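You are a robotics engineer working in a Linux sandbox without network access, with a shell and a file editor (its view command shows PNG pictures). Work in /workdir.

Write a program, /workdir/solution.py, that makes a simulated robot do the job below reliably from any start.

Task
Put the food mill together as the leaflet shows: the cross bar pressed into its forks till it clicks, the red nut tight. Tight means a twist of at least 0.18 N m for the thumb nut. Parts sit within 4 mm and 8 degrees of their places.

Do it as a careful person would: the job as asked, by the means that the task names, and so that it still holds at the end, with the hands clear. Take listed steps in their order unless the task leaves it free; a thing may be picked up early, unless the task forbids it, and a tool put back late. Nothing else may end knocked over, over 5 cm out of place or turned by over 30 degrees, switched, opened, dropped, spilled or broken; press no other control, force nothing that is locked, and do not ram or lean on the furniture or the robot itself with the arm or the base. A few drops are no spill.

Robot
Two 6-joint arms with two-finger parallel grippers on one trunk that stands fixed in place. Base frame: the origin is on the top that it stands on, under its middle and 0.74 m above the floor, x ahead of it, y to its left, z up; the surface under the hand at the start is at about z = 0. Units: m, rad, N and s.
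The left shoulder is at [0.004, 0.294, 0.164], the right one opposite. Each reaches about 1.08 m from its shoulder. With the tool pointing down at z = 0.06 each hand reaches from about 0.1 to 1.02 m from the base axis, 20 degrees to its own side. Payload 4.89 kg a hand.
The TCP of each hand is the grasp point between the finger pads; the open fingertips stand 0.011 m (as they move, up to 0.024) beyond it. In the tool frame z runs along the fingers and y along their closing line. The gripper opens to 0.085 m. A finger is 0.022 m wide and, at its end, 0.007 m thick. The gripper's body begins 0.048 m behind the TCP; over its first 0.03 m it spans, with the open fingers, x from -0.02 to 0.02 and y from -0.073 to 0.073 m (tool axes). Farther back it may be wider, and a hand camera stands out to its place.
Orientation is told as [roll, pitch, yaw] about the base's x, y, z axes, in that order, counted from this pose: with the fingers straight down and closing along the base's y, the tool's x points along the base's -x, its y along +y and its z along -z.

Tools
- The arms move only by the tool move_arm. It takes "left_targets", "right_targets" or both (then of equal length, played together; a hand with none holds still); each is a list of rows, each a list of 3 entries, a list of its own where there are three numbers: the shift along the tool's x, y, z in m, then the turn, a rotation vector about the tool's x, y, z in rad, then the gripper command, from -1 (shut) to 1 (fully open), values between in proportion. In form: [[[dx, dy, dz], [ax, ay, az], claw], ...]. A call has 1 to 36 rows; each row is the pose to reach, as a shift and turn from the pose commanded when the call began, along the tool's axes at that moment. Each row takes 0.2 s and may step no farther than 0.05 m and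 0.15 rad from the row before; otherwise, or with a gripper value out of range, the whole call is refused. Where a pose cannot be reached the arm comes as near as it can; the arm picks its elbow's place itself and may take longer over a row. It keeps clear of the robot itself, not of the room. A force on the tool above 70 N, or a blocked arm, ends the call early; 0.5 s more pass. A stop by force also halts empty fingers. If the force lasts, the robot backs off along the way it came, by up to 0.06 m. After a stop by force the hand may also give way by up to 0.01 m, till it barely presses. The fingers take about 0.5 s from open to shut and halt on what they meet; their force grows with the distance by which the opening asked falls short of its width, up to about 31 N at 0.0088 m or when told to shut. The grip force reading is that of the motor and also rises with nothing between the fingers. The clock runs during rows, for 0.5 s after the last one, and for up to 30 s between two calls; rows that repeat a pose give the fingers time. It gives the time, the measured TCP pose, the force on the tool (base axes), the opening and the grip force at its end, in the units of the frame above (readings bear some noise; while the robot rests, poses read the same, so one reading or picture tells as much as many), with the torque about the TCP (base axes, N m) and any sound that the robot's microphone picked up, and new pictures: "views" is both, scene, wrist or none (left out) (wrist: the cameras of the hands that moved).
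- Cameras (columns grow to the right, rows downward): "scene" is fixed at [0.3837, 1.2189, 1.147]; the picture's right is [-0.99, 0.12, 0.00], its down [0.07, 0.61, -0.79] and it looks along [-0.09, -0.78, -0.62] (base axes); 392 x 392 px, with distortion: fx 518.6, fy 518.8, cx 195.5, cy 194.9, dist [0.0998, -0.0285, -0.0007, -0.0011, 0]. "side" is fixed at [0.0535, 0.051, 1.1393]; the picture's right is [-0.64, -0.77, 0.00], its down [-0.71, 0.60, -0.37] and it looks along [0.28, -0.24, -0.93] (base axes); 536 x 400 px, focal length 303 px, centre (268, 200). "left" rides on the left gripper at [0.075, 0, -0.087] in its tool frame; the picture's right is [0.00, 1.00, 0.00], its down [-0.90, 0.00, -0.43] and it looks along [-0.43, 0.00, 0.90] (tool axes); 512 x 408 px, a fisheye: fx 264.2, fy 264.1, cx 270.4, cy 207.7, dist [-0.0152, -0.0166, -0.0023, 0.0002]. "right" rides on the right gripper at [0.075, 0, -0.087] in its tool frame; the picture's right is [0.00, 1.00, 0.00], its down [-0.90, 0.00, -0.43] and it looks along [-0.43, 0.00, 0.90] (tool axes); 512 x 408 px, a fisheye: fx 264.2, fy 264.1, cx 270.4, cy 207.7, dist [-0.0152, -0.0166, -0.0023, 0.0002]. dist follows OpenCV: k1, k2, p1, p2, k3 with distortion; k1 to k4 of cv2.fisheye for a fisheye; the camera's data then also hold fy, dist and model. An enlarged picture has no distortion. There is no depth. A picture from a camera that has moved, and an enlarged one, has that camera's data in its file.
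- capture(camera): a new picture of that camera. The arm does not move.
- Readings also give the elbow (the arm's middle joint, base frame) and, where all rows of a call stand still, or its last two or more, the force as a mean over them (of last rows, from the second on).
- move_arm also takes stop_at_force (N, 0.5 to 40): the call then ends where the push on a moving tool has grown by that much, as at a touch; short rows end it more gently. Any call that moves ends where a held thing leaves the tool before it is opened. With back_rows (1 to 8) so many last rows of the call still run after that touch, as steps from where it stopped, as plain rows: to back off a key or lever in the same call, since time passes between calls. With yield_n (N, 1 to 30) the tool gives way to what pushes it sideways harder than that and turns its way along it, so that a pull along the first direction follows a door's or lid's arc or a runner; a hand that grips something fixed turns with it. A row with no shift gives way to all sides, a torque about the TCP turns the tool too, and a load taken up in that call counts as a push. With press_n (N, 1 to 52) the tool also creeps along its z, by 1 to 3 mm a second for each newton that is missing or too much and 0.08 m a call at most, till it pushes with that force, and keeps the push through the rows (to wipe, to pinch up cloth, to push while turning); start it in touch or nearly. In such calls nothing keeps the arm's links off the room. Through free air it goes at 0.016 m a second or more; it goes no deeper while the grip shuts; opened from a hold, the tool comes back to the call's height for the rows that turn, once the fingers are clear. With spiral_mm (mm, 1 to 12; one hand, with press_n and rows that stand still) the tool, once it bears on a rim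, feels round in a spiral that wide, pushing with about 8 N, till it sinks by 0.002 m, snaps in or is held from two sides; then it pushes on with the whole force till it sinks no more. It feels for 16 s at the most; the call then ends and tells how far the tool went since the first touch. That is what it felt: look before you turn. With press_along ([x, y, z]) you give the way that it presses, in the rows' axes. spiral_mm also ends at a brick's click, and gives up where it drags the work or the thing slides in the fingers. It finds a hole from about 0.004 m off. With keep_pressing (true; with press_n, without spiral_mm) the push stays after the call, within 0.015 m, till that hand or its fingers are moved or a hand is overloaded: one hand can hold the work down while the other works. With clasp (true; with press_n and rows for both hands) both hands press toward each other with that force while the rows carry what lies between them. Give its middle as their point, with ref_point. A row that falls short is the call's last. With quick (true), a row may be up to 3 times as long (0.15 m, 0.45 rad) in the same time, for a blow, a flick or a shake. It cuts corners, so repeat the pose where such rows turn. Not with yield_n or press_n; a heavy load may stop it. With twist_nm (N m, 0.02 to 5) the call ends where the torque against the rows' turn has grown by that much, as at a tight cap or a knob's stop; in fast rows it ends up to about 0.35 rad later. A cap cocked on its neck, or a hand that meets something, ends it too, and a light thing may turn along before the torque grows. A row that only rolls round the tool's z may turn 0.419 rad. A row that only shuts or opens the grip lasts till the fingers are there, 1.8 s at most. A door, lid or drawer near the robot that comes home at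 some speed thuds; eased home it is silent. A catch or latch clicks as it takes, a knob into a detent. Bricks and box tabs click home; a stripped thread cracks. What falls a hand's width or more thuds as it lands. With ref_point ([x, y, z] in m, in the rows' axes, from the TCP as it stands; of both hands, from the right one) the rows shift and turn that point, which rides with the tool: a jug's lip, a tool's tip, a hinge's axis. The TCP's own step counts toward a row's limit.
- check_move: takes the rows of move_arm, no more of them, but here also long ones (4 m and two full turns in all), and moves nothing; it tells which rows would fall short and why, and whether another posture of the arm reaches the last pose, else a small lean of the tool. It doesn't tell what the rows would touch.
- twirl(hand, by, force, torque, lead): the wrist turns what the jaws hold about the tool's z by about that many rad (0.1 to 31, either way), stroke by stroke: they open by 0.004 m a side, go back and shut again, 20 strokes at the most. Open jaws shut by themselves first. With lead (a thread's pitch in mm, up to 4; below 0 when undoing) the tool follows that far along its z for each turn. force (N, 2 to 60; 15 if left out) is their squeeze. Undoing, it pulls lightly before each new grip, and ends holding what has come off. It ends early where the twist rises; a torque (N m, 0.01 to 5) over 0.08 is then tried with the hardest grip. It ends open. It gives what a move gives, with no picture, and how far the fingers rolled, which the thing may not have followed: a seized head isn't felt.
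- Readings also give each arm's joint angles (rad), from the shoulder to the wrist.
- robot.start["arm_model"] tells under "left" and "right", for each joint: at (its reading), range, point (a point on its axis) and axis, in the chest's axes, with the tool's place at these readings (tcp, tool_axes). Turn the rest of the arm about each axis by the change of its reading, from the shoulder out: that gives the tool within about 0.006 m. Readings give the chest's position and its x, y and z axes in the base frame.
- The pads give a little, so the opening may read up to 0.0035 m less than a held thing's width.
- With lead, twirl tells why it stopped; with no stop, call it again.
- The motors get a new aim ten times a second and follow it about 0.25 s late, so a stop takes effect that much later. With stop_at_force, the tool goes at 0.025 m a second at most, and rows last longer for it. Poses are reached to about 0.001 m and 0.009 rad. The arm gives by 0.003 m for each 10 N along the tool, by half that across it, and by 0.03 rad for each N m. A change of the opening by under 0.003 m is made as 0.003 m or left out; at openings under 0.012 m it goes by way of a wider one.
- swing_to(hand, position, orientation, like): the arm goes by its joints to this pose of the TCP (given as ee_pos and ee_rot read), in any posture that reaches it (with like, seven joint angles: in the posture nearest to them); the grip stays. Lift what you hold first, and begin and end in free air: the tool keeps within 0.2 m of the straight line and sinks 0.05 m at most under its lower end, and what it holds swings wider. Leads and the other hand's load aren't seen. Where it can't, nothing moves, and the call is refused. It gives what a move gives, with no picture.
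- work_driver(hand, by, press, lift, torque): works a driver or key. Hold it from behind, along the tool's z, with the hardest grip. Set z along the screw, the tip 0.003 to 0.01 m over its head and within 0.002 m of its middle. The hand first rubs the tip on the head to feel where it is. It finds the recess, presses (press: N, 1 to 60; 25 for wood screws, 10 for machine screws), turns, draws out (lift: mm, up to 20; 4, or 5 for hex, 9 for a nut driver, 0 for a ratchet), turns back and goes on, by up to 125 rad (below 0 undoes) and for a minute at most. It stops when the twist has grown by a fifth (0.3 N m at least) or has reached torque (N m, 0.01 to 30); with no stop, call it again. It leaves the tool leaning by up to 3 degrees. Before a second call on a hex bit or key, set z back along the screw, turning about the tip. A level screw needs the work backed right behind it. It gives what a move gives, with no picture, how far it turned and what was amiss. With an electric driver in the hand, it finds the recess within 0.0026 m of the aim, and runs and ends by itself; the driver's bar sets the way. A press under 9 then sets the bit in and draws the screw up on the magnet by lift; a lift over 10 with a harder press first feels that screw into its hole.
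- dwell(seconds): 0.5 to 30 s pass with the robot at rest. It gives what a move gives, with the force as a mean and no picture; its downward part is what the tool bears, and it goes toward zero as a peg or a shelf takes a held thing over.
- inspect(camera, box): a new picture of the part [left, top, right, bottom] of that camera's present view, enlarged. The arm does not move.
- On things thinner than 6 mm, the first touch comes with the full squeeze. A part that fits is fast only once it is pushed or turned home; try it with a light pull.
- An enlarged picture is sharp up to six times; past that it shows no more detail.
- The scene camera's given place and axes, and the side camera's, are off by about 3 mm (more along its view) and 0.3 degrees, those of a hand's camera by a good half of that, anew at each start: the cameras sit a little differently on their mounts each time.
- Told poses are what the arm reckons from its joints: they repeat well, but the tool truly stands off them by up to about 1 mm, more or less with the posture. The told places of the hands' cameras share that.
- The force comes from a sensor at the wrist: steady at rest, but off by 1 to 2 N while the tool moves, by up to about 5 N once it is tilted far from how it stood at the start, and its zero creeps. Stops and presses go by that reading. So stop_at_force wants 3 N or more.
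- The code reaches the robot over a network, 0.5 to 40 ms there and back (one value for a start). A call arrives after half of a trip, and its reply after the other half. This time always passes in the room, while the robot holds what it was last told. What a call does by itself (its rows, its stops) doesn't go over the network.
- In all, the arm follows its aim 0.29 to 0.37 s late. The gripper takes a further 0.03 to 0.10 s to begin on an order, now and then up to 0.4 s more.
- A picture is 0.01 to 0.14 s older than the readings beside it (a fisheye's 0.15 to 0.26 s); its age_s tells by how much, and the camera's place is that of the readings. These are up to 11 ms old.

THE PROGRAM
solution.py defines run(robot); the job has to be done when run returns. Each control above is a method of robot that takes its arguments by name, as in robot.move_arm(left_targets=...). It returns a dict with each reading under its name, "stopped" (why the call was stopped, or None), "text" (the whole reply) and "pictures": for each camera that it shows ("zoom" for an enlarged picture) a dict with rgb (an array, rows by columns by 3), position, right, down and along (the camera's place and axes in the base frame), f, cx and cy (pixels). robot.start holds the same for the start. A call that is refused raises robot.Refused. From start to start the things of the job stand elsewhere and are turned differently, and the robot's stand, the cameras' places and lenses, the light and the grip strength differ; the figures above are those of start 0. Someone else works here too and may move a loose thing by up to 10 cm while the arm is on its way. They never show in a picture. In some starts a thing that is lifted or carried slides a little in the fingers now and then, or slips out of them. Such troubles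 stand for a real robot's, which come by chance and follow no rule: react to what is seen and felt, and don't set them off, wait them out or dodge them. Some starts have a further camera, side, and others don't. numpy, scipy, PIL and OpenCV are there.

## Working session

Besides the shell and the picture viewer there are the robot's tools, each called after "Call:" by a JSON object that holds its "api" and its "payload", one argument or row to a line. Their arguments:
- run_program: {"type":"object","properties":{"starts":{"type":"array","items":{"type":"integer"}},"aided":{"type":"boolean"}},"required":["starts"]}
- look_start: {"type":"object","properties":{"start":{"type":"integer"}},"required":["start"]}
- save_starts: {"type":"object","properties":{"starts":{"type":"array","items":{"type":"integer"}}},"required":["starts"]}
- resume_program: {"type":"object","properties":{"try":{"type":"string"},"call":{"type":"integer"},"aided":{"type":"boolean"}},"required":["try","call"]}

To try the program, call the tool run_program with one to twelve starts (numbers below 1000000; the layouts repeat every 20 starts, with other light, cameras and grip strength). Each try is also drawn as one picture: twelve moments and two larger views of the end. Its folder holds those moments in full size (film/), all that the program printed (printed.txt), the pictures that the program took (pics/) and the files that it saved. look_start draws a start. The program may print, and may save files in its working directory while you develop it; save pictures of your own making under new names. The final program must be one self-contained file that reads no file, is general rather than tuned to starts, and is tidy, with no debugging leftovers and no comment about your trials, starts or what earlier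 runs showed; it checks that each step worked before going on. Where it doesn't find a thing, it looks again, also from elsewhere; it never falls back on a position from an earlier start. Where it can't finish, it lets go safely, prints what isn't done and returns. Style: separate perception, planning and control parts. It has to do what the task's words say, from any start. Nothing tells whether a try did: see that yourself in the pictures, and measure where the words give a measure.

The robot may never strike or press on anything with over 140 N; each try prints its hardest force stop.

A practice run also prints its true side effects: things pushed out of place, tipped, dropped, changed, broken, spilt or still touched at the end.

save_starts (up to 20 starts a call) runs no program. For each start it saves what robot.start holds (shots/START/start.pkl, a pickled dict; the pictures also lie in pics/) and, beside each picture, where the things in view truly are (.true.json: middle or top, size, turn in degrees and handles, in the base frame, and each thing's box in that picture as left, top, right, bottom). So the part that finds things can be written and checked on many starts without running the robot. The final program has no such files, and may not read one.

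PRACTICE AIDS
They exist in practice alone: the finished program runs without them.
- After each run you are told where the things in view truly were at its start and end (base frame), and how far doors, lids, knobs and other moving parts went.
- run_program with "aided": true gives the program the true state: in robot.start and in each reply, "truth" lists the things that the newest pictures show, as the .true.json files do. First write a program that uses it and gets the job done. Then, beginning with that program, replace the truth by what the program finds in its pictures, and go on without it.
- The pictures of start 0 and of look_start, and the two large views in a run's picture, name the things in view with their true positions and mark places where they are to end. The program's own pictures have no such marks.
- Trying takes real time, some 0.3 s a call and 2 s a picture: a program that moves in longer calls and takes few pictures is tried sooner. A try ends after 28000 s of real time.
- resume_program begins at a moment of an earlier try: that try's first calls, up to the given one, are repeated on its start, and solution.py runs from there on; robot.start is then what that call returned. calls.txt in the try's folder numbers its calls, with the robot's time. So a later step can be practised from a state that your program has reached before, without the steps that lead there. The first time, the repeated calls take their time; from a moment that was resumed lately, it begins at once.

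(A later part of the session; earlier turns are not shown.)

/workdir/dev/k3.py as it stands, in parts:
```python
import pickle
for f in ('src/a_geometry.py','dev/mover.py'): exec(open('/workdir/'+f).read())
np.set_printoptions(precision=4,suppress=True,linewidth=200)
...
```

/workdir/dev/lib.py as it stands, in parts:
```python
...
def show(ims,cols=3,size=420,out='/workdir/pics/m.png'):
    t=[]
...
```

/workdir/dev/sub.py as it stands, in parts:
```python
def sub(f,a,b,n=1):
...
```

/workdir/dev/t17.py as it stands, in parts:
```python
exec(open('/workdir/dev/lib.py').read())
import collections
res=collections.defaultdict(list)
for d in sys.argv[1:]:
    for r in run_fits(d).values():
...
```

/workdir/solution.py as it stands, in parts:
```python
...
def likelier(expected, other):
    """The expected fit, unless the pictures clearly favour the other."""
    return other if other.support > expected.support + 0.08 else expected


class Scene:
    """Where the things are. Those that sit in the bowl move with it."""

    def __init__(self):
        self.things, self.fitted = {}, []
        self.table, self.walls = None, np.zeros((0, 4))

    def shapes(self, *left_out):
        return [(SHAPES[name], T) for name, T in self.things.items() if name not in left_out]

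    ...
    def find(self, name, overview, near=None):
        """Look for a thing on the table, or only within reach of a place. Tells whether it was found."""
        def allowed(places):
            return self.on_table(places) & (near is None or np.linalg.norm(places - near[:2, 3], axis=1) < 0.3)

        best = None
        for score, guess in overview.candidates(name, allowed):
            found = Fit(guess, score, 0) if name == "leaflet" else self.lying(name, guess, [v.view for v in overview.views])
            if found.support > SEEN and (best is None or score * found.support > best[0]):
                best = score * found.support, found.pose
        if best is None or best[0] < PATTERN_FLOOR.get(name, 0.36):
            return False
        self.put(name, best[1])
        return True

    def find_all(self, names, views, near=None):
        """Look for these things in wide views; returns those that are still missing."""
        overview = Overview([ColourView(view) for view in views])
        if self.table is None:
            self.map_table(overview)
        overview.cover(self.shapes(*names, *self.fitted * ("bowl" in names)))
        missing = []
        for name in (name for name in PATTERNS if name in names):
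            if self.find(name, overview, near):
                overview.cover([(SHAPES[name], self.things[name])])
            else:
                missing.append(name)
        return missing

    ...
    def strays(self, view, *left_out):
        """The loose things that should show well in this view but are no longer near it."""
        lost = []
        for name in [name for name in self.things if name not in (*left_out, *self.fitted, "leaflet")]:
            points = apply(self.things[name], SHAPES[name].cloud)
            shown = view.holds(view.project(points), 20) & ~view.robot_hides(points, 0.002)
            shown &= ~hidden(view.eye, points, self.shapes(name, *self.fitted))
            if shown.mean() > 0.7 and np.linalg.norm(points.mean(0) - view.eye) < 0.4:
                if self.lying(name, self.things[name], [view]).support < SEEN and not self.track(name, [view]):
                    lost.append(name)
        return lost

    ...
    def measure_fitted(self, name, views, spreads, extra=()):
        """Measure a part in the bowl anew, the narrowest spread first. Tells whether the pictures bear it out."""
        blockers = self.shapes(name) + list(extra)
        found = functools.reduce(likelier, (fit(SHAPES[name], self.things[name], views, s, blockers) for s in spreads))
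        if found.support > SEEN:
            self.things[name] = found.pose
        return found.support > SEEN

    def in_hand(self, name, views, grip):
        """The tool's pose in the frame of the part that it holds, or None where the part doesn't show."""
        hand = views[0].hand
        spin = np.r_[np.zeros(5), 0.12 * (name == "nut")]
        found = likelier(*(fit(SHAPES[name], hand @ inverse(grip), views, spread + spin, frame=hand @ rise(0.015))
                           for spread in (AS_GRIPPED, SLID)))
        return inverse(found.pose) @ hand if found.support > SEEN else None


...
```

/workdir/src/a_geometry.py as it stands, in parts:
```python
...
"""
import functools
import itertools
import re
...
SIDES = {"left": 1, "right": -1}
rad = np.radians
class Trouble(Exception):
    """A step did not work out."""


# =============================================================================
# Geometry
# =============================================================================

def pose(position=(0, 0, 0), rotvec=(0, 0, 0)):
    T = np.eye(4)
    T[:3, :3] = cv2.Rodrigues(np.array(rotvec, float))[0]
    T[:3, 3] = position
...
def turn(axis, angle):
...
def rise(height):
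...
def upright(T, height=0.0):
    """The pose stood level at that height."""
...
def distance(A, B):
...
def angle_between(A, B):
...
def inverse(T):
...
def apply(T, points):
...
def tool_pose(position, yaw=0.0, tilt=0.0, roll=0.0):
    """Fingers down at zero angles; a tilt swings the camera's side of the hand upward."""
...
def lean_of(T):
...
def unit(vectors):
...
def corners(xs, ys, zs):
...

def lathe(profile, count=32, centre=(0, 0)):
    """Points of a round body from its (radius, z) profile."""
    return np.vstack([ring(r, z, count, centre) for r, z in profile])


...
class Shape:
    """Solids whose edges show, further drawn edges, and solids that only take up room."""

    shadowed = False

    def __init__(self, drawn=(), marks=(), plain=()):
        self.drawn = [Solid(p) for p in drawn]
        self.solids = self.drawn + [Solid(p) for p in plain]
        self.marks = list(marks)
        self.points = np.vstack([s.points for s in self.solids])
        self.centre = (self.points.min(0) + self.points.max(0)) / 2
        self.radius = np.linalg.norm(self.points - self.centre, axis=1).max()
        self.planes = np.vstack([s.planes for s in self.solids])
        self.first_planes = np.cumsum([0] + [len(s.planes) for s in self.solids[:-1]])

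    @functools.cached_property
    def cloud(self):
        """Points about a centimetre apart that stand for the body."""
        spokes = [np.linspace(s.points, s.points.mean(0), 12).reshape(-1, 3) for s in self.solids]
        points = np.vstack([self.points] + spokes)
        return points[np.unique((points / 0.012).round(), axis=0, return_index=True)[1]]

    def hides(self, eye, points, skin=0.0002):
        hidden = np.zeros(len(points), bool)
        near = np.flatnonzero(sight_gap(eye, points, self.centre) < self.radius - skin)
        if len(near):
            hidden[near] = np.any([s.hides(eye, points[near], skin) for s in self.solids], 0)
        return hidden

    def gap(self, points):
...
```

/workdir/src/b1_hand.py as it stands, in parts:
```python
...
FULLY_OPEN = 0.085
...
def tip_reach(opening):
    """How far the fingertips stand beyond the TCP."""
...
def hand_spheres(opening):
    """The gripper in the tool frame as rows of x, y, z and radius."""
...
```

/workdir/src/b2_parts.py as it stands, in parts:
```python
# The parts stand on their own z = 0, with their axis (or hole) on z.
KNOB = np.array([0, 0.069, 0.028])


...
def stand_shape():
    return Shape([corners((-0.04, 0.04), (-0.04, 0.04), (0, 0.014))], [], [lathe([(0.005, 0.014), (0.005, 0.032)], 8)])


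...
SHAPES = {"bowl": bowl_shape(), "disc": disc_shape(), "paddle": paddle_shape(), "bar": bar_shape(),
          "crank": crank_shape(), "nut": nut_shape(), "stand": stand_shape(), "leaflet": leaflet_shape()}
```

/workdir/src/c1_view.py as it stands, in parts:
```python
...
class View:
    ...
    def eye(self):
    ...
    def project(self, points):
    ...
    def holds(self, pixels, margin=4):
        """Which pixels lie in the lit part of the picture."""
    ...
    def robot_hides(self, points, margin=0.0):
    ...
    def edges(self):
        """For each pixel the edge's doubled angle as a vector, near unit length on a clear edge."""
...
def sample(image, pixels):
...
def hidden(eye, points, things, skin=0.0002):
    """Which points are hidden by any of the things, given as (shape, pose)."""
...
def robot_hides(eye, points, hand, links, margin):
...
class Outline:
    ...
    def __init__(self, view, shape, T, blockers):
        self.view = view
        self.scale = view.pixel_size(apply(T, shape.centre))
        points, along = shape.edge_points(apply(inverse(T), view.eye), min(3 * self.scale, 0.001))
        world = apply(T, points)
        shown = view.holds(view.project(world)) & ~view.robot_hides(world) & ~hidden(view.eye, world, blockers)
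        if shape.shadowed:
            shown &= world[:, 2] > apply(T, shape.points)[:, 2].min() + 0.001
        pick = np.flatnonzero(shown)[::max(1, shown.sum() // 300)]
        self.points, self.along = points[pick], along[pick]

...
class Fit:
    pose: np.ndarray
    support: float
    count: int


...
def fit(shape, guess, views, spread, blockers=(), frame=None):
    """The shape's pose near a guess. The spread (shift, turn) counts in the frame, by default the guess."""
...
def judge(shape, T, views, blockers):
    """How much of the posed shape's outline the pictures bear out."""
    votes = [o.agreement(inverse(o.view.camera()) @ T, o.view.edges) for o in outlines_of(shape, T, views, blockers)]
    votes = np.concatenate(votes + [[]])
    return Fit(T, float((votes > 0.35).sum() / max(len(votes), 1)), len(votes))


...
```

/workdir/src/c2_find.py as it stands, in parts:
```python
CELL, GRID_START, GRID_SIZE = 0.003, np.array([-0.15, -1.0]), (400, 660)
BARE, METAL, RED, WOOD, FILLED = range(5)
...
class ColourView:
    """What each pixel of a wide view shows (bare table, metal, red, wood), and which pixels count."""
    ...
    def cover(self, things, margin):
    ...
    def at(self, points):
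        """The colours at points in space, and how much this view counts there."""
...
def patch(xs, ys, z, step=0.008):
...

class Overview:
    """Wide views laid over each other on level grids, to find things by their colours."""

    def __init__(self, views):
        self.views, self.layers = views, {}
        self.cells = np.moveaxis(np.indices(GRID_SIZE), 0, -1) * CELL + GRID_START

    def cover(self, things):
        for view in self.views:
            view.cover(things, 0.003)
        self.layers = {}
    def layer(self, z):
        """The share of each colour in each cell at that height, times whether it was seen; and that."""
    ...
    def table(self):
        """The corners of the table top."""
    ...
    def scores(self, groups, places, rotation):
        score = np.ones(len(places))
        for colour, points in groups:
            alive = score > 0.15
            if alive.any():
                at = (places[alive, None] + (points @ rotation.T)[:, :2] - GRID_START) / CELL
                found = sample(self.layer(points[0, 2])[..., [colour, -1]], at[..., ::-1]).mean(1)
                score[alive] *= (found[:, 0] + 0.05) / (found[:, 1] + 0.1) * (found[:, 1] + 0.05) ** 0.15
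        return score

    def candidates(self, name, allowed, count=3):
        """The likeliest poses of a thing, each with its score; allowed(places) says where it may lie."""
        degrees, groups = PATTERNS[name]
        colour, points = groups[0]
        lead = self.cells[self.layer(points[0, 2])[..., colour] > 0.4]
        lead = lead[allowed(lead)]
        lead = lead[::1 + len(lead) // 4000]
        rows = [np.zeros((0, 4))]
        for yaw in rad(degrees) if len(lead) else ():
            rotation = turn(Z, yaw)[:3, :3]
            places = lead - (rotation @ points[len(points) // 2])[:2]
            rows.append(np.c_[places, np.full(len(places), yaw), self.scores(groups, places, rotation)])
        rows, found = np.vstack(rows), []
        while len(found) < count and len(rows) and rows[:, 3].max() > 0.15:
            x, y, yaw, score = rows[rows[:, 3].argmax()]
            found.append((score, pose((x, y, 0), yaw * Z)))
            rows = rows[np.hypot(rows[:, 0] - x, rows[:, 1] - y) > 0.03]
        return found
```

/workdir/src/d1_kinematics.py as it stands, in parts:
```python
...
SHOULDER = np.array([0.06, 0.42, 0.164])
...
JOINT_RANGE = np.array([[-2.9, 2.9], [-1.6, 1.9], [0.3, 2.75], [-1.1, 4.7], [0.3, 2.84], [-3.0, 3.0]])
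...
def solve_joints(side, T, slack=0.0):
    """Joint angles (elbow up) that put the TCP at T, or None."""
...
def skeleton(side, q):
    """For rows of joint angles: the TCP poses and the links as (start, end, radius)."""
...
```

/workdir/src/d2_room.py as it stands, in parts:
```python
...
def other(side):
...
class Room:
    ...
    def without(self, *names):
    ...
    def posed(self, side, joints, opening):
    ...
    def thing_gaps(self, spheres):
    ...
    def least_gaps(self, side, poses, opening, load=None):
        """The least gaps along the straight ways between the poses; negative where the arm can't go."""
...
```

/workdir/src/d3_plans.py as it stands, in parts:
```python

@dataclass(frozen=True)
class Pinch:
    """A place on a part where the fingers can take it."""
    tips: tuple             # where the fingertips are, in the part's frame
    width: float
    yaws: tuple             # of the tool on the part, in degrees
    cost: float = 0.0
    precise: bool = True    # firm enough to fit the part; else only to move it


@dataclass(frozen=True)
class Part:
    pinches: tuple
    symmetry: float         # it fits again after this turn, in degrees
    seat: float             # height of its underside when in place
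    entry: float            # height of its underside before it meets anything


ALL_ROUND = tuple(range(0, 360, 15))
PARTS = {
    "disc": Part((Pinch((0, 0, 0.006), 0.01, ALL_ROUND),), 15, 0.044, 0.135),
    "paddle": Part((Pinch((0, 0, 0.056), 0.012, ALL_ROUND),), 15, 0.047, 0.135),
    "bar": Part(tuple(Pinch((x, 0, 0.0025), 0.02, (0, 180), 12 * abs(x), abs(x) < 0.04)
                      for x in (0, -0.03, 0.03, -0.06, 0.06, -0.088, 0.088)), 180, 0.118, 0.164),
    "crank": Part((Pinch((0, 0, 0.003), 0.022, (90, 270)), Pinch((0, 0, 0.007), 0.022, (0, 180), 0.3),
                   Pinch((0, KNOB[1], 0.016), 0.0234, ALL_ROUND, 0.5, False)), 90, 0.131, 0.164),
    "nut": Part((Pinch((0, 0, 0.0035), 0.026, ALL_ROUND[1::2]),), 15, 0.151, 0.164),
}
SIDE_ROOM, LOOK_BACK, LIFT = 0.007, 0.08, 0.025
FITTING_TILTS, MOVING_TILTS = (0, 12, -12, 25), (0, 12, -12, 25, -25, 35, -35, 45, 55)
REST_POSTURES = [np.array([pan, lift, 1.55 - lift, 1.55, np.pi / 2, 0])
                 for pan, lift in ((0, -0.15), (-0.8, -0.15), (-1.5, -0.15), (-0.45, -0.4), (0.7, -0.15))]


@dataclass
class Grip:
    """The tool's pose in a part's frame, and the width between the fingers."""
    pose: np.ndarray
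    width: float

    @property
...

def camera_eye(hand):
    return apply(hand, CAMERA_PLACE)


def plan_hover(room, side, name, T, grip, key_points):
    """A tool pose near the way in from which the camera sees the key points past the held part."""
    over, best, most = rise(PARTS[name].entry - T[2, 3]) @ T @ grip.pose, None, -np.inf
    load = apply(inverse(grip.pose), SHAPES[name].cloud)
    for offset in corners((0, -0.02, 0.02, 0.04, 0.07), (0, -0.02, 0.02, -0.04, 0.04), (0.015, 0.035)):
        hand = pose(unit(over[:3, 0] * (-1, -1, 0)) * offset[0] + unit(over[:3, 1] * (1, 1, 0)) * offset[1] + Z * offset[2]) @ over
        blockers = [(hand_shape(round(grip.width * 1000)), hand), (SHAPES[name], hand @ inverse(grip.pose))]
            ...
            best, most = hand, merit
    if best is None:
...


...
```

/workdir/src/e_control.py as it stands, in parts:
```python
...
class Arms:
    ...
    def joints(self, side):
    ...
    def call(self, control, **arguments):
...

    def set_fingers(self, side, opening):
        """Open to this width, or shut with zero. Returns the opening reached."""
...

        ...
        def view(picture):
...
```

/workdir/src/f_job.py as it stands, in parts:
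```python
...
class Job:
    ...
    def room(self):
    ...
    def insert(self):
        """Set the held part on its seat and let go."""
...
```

```bash
cd /workdir; cp -r src /tmp/src_backup_1; cat > /tmp/p.py <<'E'
exec(open('/workdir/dev/sub.py').read())
sub('a_geometry.py','''    shadowed = False

''','')
sub('c1_view.py','''        if shape.shadowed:
            shown &= world[:, 2] > apply(T, shape.points)[:, 2].min() + 0.001
''','')
sub('a_geometry.py','''import functools
''','''import collections
import functools
''')
sub('a_geometry.py','''    """A step did not work out."""
''','''    """A step did not work out."""


class Moved(Trouble):
    """Something is no longer where the plan had it."""


class Stuck(Exception):
    """The job can't be finished."""
''')
sub('a_geometry.py','''def lathe(''','''def thinned(points, step):
    """One of the points for each cube of this size."""
    return points[np.unique((points / step).round(), axis=0, return_index=True)[1]]


def lathe(''')
sub('a_geometry.py','''    @functools.cached_property
    def cloud(self):
        """Points about a centimetre apart that stand for the body."""
        spokes = [np.linspace(s.points, s.points.mean(0), 12).reshape(-1, 3) for s in self.solids]
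        points = np.vstack([self.points] + spokes)
        return points[np.unique((points / 0.012).round(), axis=0, return_index=True)[1]]
''','''    def spokes(self, shares):
        """Points at these shares of the way from each solid's corners to its middle."""
        return np.vstack([s.points + share * (s.points.mean(0) - s.points) for share in shares for s in self.solids])

    @functools.cached_property
    def cloud(self):
        """Points about a centimetre apart that stand for the body."""
        return thinned(self.spokes(np.linspace(0, 1, 12)), 0.012)

    def resting(self, down):
        """The pose in which the body lies on the facet of its hull that faces most nearly this way."""
        planes = ConvexHull(self.points).equations
        plane = planes[np.argmax(planes[:, :3] @ down)]
        T = pose(rotvec=Rotation.align_vectors([-Z], [plane[:3]])[0].as_rotvec())
        return pose(-apply(T, self.centre) * (1, 1, 0) - plane[3] * Z) @ T
''')
s=open('/workdir/src/b2_parts.py').read()
s+='''
# How things lie on the table, the most upright first. A part that has fallen may have another side down.
OTHER_SIDES = {"paddle": [(0.86, -0.3, 0.42)], "bar": [Y, Z], "crank": [X, -X, (0, -0.33, 0.95)],
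               "nut": [(0.97, 0.26, 0), Z]}
RESTS = {name: [np.eye(4)] + [shape.resting(down) for down in OTHER_SIDES.get(name, ())]
         for name, shape in SHAPES.items()}


def nearest_rest(name, T):
    """The place on the table, and the rest there, that come nearest to a thing's pose."""
    rest = max(RESTS[name], key=lambda R: R[2, :3] @ T[2, :3])
    return upright(T @ inverse(rest)), rest
'''
open('/workdir/src/b2_parts.py','w').write(s)

sub('c1_view.py','max(len(votes), 1)), len(votes))','max(len(votes), 40)))')
sub('c1_view.py','''    support: float
    count: int
''','''    support: float
''')

sub('c2_find.py','''

class Overview:''','''

def patterns_of(name):
    """(rest, turns, groups) for each way of lying that has a look of its own."""
    yield np.eye(4), *PATTERNS[name]
    if name == "paddle":
        degrees, groups = PATTERNS[name]
        yield rise(STAND_HEIGHT), degrees, [(METAL, groups[0][1] + STAND_HEIGHT * Z)]
    for rest in (rest for rest in RESTS[name][1:] if lean_of(rest) < 3):
        core, body = thinned(apply(rest, SHAPES[name].spokes((0.3, 0.5, 0.7, 0.9))), 0.008), apply(rest, SHAPES[name].cloud)
        core = core[np.argsort(SHAPES[name].gap(apply(inverse(rest), core)))]
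        core[:, 2] = (core[:, 2] / 0.015).round() * 0.015
        around = patch((-0.13, 0.13), (-0.13, 0.13), 0, 0.005)
        gaps = np.linalg.norm(around[:, None, :2] - body[:, :2], axis=2).min(1)
        yield rest, range(0, 360, 6), [(FILLED, np.roll(core, len(core) // 2, 0)), (BARE, around[abs(gaps - 0.012) < 0.002])]


class Overview:''')
sub('c2_find.py','''                at = (places[alive, None] + (points @ rotation.T)[:, :2] - GRID_START) / CELL
                found = sample(self.layer(points[0, 2])[..., [colour, -1]], at[..., ::-1]).mean(1)
''','''                at = ((places[alive, None] + (points @ rotation.T)[:, :2] - GRID_START) / CELL)[..., ::-1]
                found = np.hstack([sample(self.layer(z), at[:, points[:, 2] == z]) for z in set(points[:, 2])])
                found = found[..., [colour, -1]].mean(1)
''')
sub('c2_find.py','''    def candidates(self, name, allowed, count=3):
        """The likeliest poses of a thing, each with its score; allowed(places) says where it may lie."""
        degrees, groups = PATTERNS[name]
        colour, points = groups[0]
        lead = self.cells[self.layer(points[0, 2])[..., colour] > 0.4]
''','''    def candidates(self, degrees, groups, allowed, count=3):
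        """The likeliest places of a pattern, each with its score; allowed(places) says where it may lie."""
        colour, points = groups[0]
        anchor = points[len(points) // 2]
        lead = self.cells[self.layer(anchor[2])[..., colour] > 0.4]
''')
sub('c2_find.py','(rotation @ points[len(points) // 2])[:2]','(rotation @ anchor)[:2]')
sub('b2_parts.py','''KNOB = np.array([0, 0.069, 0.028])
''','''KNOB, STAND_HEIGHT = np.array([0, 0.069, 0.028]), 0.014
''')
sub('b2_parts.py','''    return Shape([corners((-0.04, 0.04), (-0.04, 0.04), (0, 0.014))], [], [lathe([(0.005, 0.014), (0.005, 0.032)], 8)])''',
'''    pin = lathe([(0.005, STAND_HEIGHT), (0.005, 0.032)], 8)
    return Shape([corners((-0.04, 0.04), (-0.04, 0.04), (0, STAND_HEIGHT))], [], [pin])''')
E
python /tmp/p.py
cat > src/c3_scene.py <<'E'


SEEN_CLEARLY, SEEN_WELL, SEEN = 0.8, 0.55, 0.4
PATTERN_FLOORS = collections.defaultdict(lambda: 0.36, bowl=0.15, stand=0.15)
LYING_FLAT, LYING_LOOSE = (0.003, 0.003, 0.001, 0.004, 0.004, 0.06), (0.005, 0.005, 0.008, 0.1, 0.1, 0.12)
AS_GRIPPED, SLID = (0.001, 0.001, 0.0002, 0.005, 0.02, 0.02), (0.004, 0.001, 0.004, 0.02, 0.1, 0.03)


def likelier(expected, other):
    """The expected fit, unless the pictures clearly favour the other."""
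    return other if other.support > expected.support + 0.08 else expected


class Scene:
    """Where the things are. Those that sit in the bowl move with it."""

    def __init__(self):
        self.things, self.fitted = {}, []
        self.edges, self.walls = None, np.zeros((0, 4))

    def shapes(self, *left_out):
        return [(SHAPES[name], T) for name, T in self.things.items() if name not in left_out]

    def put(self, name, T):
        if name == "bowl" and name in self.things:
            change = T @ inverse(self.things[name])
            self.things |= {part: change @ self.things[part] for part in self.fitted}
        self.things[name] = T

    def turn_over(self, name):
        """A part that looks the same from both sides has proved to be upside down."""
        self.fitted.remove(name)
        self.things[name] = self.things[name] @ RESTS[name][-1]

    def map_table(self, overview):
        """Find the table's edges as planes; each is taken for a wall unless the floor shows beyond it."""
        starts = overview.table()
        ends = np.roll(starts, -1, 0)
        inward = unit((ends - starts)[:, ::-1] * (1, -1))
        inward *= np.sign(((starts.mean(0) - starts) * inward).sum(1))[:, None]
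        self.edges, walls = np.c_[inward, np.zeros(4), -(inward * starts).sum(1)], []
        for a, b, plane in zip(starts, ends, self.edges):
            beyond = np.linspace(a, b, 40) - 0.04 * plane[:2]
            found = sample(overview.layer(0), (beyond[:, ::-1] - GRID_START[::-1]) / CELL).mean(0)
            if found[RED] + found[WOOD] < 0.5 * found[-1] and plane[0] < 0.7:
                walls.append(plane)
        self.walls = np.reshape(walls, (-1, 4))

    def lying(self, name, guess, views):
        """The pose of a loose thing near a guess: at rest on the table, unless the pictures say otherwise."""
        blockers, (place, rest) = self.shapes(name), nearest_rest(name, guess)
        flat = fit(SHAPES[name], place @ rest, views, LYING_FLAT, blockers, place)
        if name == "bowl" or (flat.support > SEEN_CLEARLY and name != "paddle"):
            return flat
        return likelier(flat, fit(SHAPES[name], guess, views, LYING_LOOSE, blockers, guess @ inverse(rest)))

    def find(self, name, overview, near=None):
        """Look for a thing on the table, or only within reach of a place. Tells whether it was found."""
        def allowed(places):
            on_table = (places @ self.edges[:, :2].T + self.edges[:, 3] > 0.008).all(1)
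            on_table &= np.linalg.norm(np.c_[places[:, 0], abs(places[:, 1])] - SHOULDER[:2], axis=1) > 0.085
            return on_table & (near is None or np.linalg.norm(places - near[:2, 3], axis=1) < 0.3)

        best, most, views = None, 0, [colours.view for colours in overview.views]
        for rest, degrees, groups in patterns_of(name):
            for score, place in overview.candidates(degrees, groups, allowed):
                found = Fit(place, score) if name == "leaflet" else self.lying(name, place @ rest, views)
                merit = score * found.support ** 3
                if found.support > SEEN and score * found.support > PATTERN_FLOORS[name] and merit > most:
                    best, most = found, merit
            if best and best.support > SEEN_CLEARLY:
                break
        if best:
            self.put(name, best.pose)
        return best is not None

    def find_all(self, names, views, near=None):
        """Look for these things in wide views; returns those that are still missing."""
        overview = Overview([ColourView(view) for view in views])
        if self.edges is None:
            self.map_table(overview)
        overview.cover(self.shapes(*names, *self.fitted * ("bowl" in names)))
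        missing = []
        for name in (name for name in PATTERNS if name in names):
            if self.find(name, overview, near):
                overview.cover([(SHAPES[name], self.things[name])])
            else:
                missing.append(name)
        return missing

    def confirm(self, name, views):
        """Measure a loose thing anew where it was. Tells whether it is still there."""
        found = self.lying(name, self.things[name], views)
        if found.support > SEEN_WELL:
            self.put(name, found.pose)
        return found.support > SEEN_WELL

    def update(self, views):
        """Check every loose thing in wide views and look for those that are gone; returns the missing ones."""
        gone = [name for name in PATTERNS if name not in self.fitted
                and (name == "leaflet" or name not in self.things or not self.confirm(name, views))]
        return self.find_all(gone, views)

    def track(self, name, views):
        """Measure a loose thing anew; if it isn't where it was, look round there. Tells whether it was found."""
        if self.confirm(name, views):
            return True
        if self.find_all([name], views[:1], self.things[name]):
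            return False
        self.put(name, self.lying(name, self.things[name], views).pose)
        return True

    def strays(self, view, *left_out):
        """The loose things that should show well in this view but are no longer near it."""
        lost = []
        for name in [name for name in self.things if name not in (*left_out, *self.fitted, "leaflet")]:
            points = apply(self.things[name], SHAPES[name].cloud)
            shown = view.holds(view.project(points), 20) & ~view.robot_hides(points, 0.002)
            shown &= ~hidden(view.eye, points, self.shapes(name, *self.fitted))
            if shown.mean() > 0.7 and np.linalg.norm(points.mean(0) - view.eye) < 0.4:
                if self.lying(name, self.things[name], [view]).support < SEEN and not self.track(name, [view]):
                    lost.append(name)
        return lost

    def measure_bowl(self, views, extra=()):
        found = fit(SHAPES["bowl"], self.things["bowl"], views, (0.003, 0.003, 0.0005, 0.002, 0.002, 0.03),
                    self.shapes("bowl") + list(extra))
        if found.support > SEEN:
            self.put("bowl", found.pose)
        return found.support > SEEN

    def measure_fitted(self, name, views, spreads, extra=()):
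        """Measure a part in the bowl anew, the narrowest spread first. Tells whether the pictures bear it out."""
        blockers = self.shapes(name) + list(extra)
        found = functools.reduce(likelier, (fit(SHAPES[name], self.things[name], views, s, blockers) for s in spreads))
        if found.support > SEEN:
            self.things[name] = found.pose
        return found.support > SEEN


def grip_seen(name, views, grip):
    """The tool's pose in the frame of the part that it holds, or None where the part doesn't show."""
    hand = views[0].hand
    spin = np.r_[np.zeros(5), 0.12 * (name == "nut")]
    found = likelier(*(fit(SHAPES[name], hand @ inverse(grip), views, spread + spin, frame=hand @ rise(0.015))
                       for spread in (AS_GRIPPED, SLID)))
    return inverse(found.pose) @ hand if found.support > SEEN else None
E
cat > /tmp/p.py <<'E'
exec(open('/workdir/dev/sub.py').read())
s=open('/workdir/src/d3_plans.py').read()
a=s.index('def camera_eye')
head='''

@dataclass(frozen=True)
class Pinch:
    """A place on a part where the fingers can take it."""
    middle: tuple           # in the part's frame
    depth: float            # how far below the middle the pads may reach
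    width: float
    yaws: tuple             # of the tool on the part, in degrees
    cost: float = 0.0
    precise: bool = True    # firm enough to fit the part; else only to move it
    roll: float = 0.0       # about the part's x, for a part that lies on its side


@dataclass(frozen=True)
class Part:
    pinches: list
    symmetry: float         # it fits again after this turn, in degrees
    seat: float             # height of its underside when in place
    entry: float            # height of its underside before it meets anything


ALL_ROUND = tuple(range(0, 360, 15))
ALONG_BAR = (0, -0.03, 0.03, -0.06, 0.06, -0.088, 0.088)
PARTS = {
    "disc": Part([Pinch((0, 0, 0.014), 0.008, 0.01, ALL_ROUND)], 15, 0.044, 0.135),
    "paddle": Part([Pinch((0, 0, 0.064), 0.008, 0.012, ALL_ROUND)], 15, 0.047, 0.135),
    "bar": Part([Pinch((x, 0, 0.005), 0.0025, 0.02, (0, 180), 12 * abs(x), abs(x) < 0.04) for x in ALONG_BAR]
                + [Pinch((x, 0, 0.005), 0.0075, 0.01, (0, 180), 12 * abs(x), False, rad(90)) for x in ALONG_BAR],
                180, 0.118, 0.164),
    "crank": Part([Pinch((0, 0, 0.0075), 0.0045, 0.022, (90, 270)), Pinch((0, 0, 0.011), 0.004, 0.022, (0, 180), 0.3),
                   Pinch((0, KNOB[1], 0.024), 0.008, 0.0234, ALL_ROUND, 0.5, False)], 90, 0.131, 0.164),
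    "nut": Part([Pinch((0, 0, 0.008), 0.0045, 0.026, ALL_ROUND[1::2])], 15, 0.151, 0.164),
}
SIDE_ROOM, LOOK_BACK, LIFT, TIP_CLEARANCE = 0.007, 0.08, 0.025, 0.0025
FITTING_TILTS, MOVING_TILTS = (0, 12, -12, 25), np.arange(-180, 180, 11.25)
FIT, MOVE, HAND_OVER = "fit", "move", "hand over"
REST_POSTURES = [np.array([pan, lift, 1.55 - lift, 1.55, np.pi / 2, 0])
                 for pan, lift in ((0, -0.15), (-0.8, -0.15), (-1.5, -0.15), (-0.45, -0.4), (0.7, -0.15))]


@dataclass
class Grip:
    """The tool's pose in a part's frame, and the width between the fingers."""
    pose: np.ndarray
    width: float

    @property
    def wide(self):
        return self.width + 2 * SIDE_ROOM

    def load(self, name):
        """The held part's points in the tool frame."""
        return apply(inverse(self.pose), SHAPES[name].cloud)

    def lack(self, T):
        """How much higher the fingertips have to be to stay off the table, with the part at T."""
        reach = self.wide / 2 + 0.007
        tips = corners((-0.011, 0.011), (-reach, reach), [tip_reach(self.width)])
        return max(TIP_CLEARANCE - apply(T @ self.pose, tips)[:, 2].min(), 0)

    def cleared(self, T):
        """The grip, slid along its pads until the fingertips stay off the table."""
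        hand = T @ self.pose
        up = Z - hand[2, 1] * hand[:3, 1]
        return Grip(inverse(T) @ pose(self.lack(T) * up / max(up[2], 0.1)) @ hand, self.width)

    def suits(self, T):
        """Whether the hand comes from above and has room over the table, with the part at T."""
        hand, spheres = T @ self.pose, hand_spheres(self.wide)
        lowest = (apply(hand, spheres[:, :3])[:, 2] - spheres[:, 3]).min()
        return hand[2, 2] < -0.15 and abs(hand[2, 1]) < 0.6 and self.lack(T) < 0.008 and lowest > -self.lack(T)


@dataclass
class Transfer:
    """Which arm takes a part with which grip while the other one rests, and what it does with the part."""
    side: str
    rest: np.ndarray
    grip: Grip
    aim: str


def grip_at(pinch, yaw, tilt):
    """Whatever the tilt, the pads' lowest corner keeps to the pinch's depth."""
    raised = max(0.008 * np.cos(tilt) + 0.011 * abs(np.sin(tilt)) - pinch.depth, 0)
    tool = tool_pose(raised * Z, yaw, tilt) @ rise(0.008 - tip_reach(pinch.width))
    return Grip(pose(pinch.middle, pinch.roll * X) @ tool, pinch.width)


def slant_of(hand):
    return np.pi - lean_of(hand)


def grip_options(name, T):
    """(cost, aim, kind, grip) for the grips on a part that lies at T, the cheapest first.

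    A part that can't be fitted at once is moved to a handier spot and stood more upright on the way.
    The bar, which can't be rolled over on the table, goes from hand to hand for that.
    """
    options, fallen = [], lean_of(T) > rad(40)
    for pinch in PARTS[name].pinches:
        for tilt, yaw in itertools.product(rad(FITTING_TILTS) if pinch.precise and not fallen else (), rad(pinch.yaws)):
            options.append((1.5 * abs(tilt) + pinch.cost, FIT, (pinch, tilt), grip_at(pinch, yaw, tilt)))
        for tilt, yaw in itertools.product(rad(MOVING_TILTS), rad(pinch.yaws)):
            plain = grip_at(pinch, yaw, tilt)
            slant = slant_of(T @ plain.pose)
            for rest in RESTS[name] if slant < rad(60) else ():
                grip = plain.cleared(rest).cleared(T)
                if distance(grip.pose, plain.pose) < 0.011 and grip.suits(rest) and grip.suits(T):
                    cost = 1.5 + 0.25 * (slant + slant_of(rest @ grip.pose)) + pinch.cost
                    passed = name == "bar" and fallen and abs(pinch.middle[0]) > 0.05
                    options.append((cost + 2 * lean_of(rest) * (not passed), HAND_OVER if passed else MOVE, None, grip))
                    break
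    return sorted(options, key=lambda option: option[0])


def rooms_with_idle_arm(room, side):
    """The room for this arm, with the other one in each of its free rest postures."""
    idle, clear = other(side), room.posed(side, REST_POSTURES[0], FULLY_OPEN)
    free = [q for q in REST_POSTURES if (clear.gaps(idle, q, FULLY_OPEN) > (0, 0.02, 0)).all()]
    return [room.posed(idle, q, FULLY_OPEN) for q in free]


def strain(side, T, gaps):
    """What speaks against a pose: little room, joints near their ends, a stretched arm."""
    q = solve_joints(side, T)
    slack = np.minimum(q - JOINT_RANGE[:, 0], JOINT_RANGE[:, 1] - q).min()
    return np.maximum(np.array([0.02, 0.025, 0.45, 1.2]) - (gaps[0], gaps[1], slack, q[2]), 0) @ (25, 60, 1, 0.5)


def lift_height(room, name, T):
    """How far a part is raised straight up: off the table, or out of the bowl."""
    points = apply(inverse(room.things["bowl"]) @ T, SHAPES[name].cloud)
    inside = (np.hypot(points[:, 0], points[:, 1]) < 0.095) & (points[:, 2] > 0.04)
    return max(LIFT, PARTS[name].entry + 0.005 - points[:, 2].min()) if inside.mean() > 0.3 else LIFT


def pick_strain(room, side, name, T, grip):
    """The strain of taking the part, which lies at T, with this grip; infinite if that can't be done."""
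    hold = T @ grip.pose
    if solve_joints(side, hold) is None:
        return np.inf
    way = [hold @ rise(-LOOK_BACK), hold, rise(lift_height(room, name, T)) @ hold]
    gaps = room.without(name).least_gaps(side, way, grip.wide)
    if (gaps < (0, 0.003, 0)).any():
        return np.inf
    if replace(room, things={name: T}).least_gaps(side, [hold, hold @ rise(-0.05)], grip.wide)[1] < 0:
        return np.inf
    return strain(side, hold, gaps)


def placings(room, side, name, seat, grip, origin):
    """(cost, the part's final pose) for each way of bringing it from a tool pose to its seat, the best first."""
    part, found = PARTS[name], []
    around = room.without(name, "disc", "paddle", "bar")
    for yaw in rad(np.arange(0, 360, part.symmetry)):
        T = seat @ turn(Z, yaw)
        hold = T @ grip.pose
        way = [rise(part.entry - part.seat + 0.04) @ hold, hold, hold @ rise(-0.06)]
        gaps = around.least_gaps(side, way, grip.wide)
        if (gaps > (0, 0.004, 0)).all():
            travel = np.abs(solve_joints(side, hold) - solve_joints(side, origin, 0.2)).max()
            found.append((strain(side, hold, gaps) + 0.15 * travel, T))
    return sorted(found, key=lambda option: option[0])


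def plan_transfer(room, name, seat, tried):
    """The best way to take a part. Holds like those that were tried before count against."""
    T, best, least, seatings = room.things[name], None, np.inf, {}
    rooms = [(side, rank, work) for side in SIDES for rank, work in enumerate(rooms_with_idle_arm(room, side))]
    for (cost, aim, kind, grip), (side, rank, work) in itertools.product(grip_options(name, T), rooms):
        hold, key = T @ grip.pose, (kind, side, rank)
        cost += 0.15 * rank + 0.6 * sum(s == side and angle_between(hold, H) < 0.4 for s, H in tried)
        if cost + seatings.get(key, 0) < least:
            cost += pick_strain(work, side, name, T, grip)
        if aim == FIT and cost < least and key not in seatings:
            seatings[key] = 0.5 * min((s for s, _ in placings(work, side, name, seat, grip, hold)), default=np.inf)
        if cost + seatings.get(key, 0) < least:
            best, least = Transfer(side, work.joints[other(side)], grip, aim), cost + seatings.get(key, 0)
    if best is None:
        raise Trouble(f"no hand can get at the {name}")
    return best


def free_spots(room, side, name, rest):
    """(cost, pose) for poses of a part on the bare table in this arm's easy reach, the best first."""
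    here, spots = skeleton(side, room.joints[side])[0][0], []
    for spot in corners(np.arange(0.22, 0.62, 0.04), np.arange(-0.6, 0.61, 0.05), [0]):
        reach = np.linalg.norm(spot - SHOULDER * (1, SIDES[side], 0))
        for yaw in rad(range(0, 360, 30)) if 0.3 < reach < 0.7 else ():
            T = pose(spot, yaw * Z) @ rest
            gap = room.thing_gaps(np.insert(apply(T, SHAPES[name].cloud), 3, 0, 1)[None])[0]
            if gap > 0.02:
                spots.append((20 * max(0.06 - gap, 0) + abs(reach - 0.42) + 0.5 * distance(T, here), T))
    return sorted(spots, key=lambda spot: spot[0])


def set_down_poses(room, side, name, grip):
    """Yield poses in which this arm can leave the held part, as upright and as handy to take again as can be."""
    for rest in filter(grip.suits, RESTS[name]):
        options = grip_options(name, rest)
        next_grips = [option[3] for option in options if option[0] < options[0][0] + 0.05]
        found, least = [], np.inf
        for cost, T in free_spots(room, side, name, rise(grip.lack(rest)) @ rest):
            if cost < least + 0.3:
                cost += pick_strain(room, side, name, T, grip)
            if cost < least + 0.3:
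                cost += min(pick_strain(room, side, name, T, g) for g in next_grips[::1 + len(next_grips) // 5])
            if cost < least + 0.3:
                found, least = found + [(cost, T)], min(least, cost)
        yield from [T for _, T in sorted(found, key=lambda spot: spot[0])][:20:4]


def plan_hand_over(room, side, name, grip):
    """The held part's pose, and the other hand's grip from its upper side, at which the hands can meet."""
    taker, best, least, random = other(side), None, np.inf, np.random.default_rng(0)
    seconds = [grip_at(pinch, yaw, 0) for pinch in PARTS[name].pinches if not pinch.roll for yaw in rad(pinch.yaws)]
    seconds = [second for second in seconds if 0.1 < abs(second.pose[0, 3] - grip.pose[0, 3]) < 0.14]
    for spin in Rotation.from_quat(random.normal(size=(3000, 4))).as_rotvec():
        T = pose(random.uniform((0.25, -0.25, 0.15), (0.55, 0.25, 0.35)), spin)
        hold = T @ grip.pose
        reachable = [second for second in seconds if solve_joints(taker, T @ second.pose) is not None]
        if not reachable or solve_joints(side, hold) is None:
            continue
        gaps = room.least_gaps(side, [hold, hold @ rise(-LOOK_BACK)], grip.wide, grip.load(name))
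        cost = 2 * T[2, 3] + strain(side, hold, gaps) if (gaps > (0, 0.03, 0.04)).all() else np.inf
        for second in reachable if cost < least else ():
            total = cost + pick_strain(room.posed(side, solve_joints(side, hold), grip.wide), taker, name, T, second)
            if total < least:
                best, least = (T, second), total
    if best is None:
        raise Trouble(f"the hands can't pass the {name} between them")
    return best


'''
open('/workdir/src/d3_plans.py','w').write(head+s[a:])
sub('d3_plans.py','''    load = apply(inverse(grip.pose), SHAPES[name].cloud)
    for offset''','''    load = grip.load(name)
    for offset''')
sub('e_control.py','''    def set_fingers(''','''    def weight(self, side):
        """What the tool bears at rest."""
        return -self.call("dwell", seconds=0.5)[f"{side}_ft_force"][2]

    def set_fingers(''')
E
python /tmp/p.py
```

```text
(no output)
```

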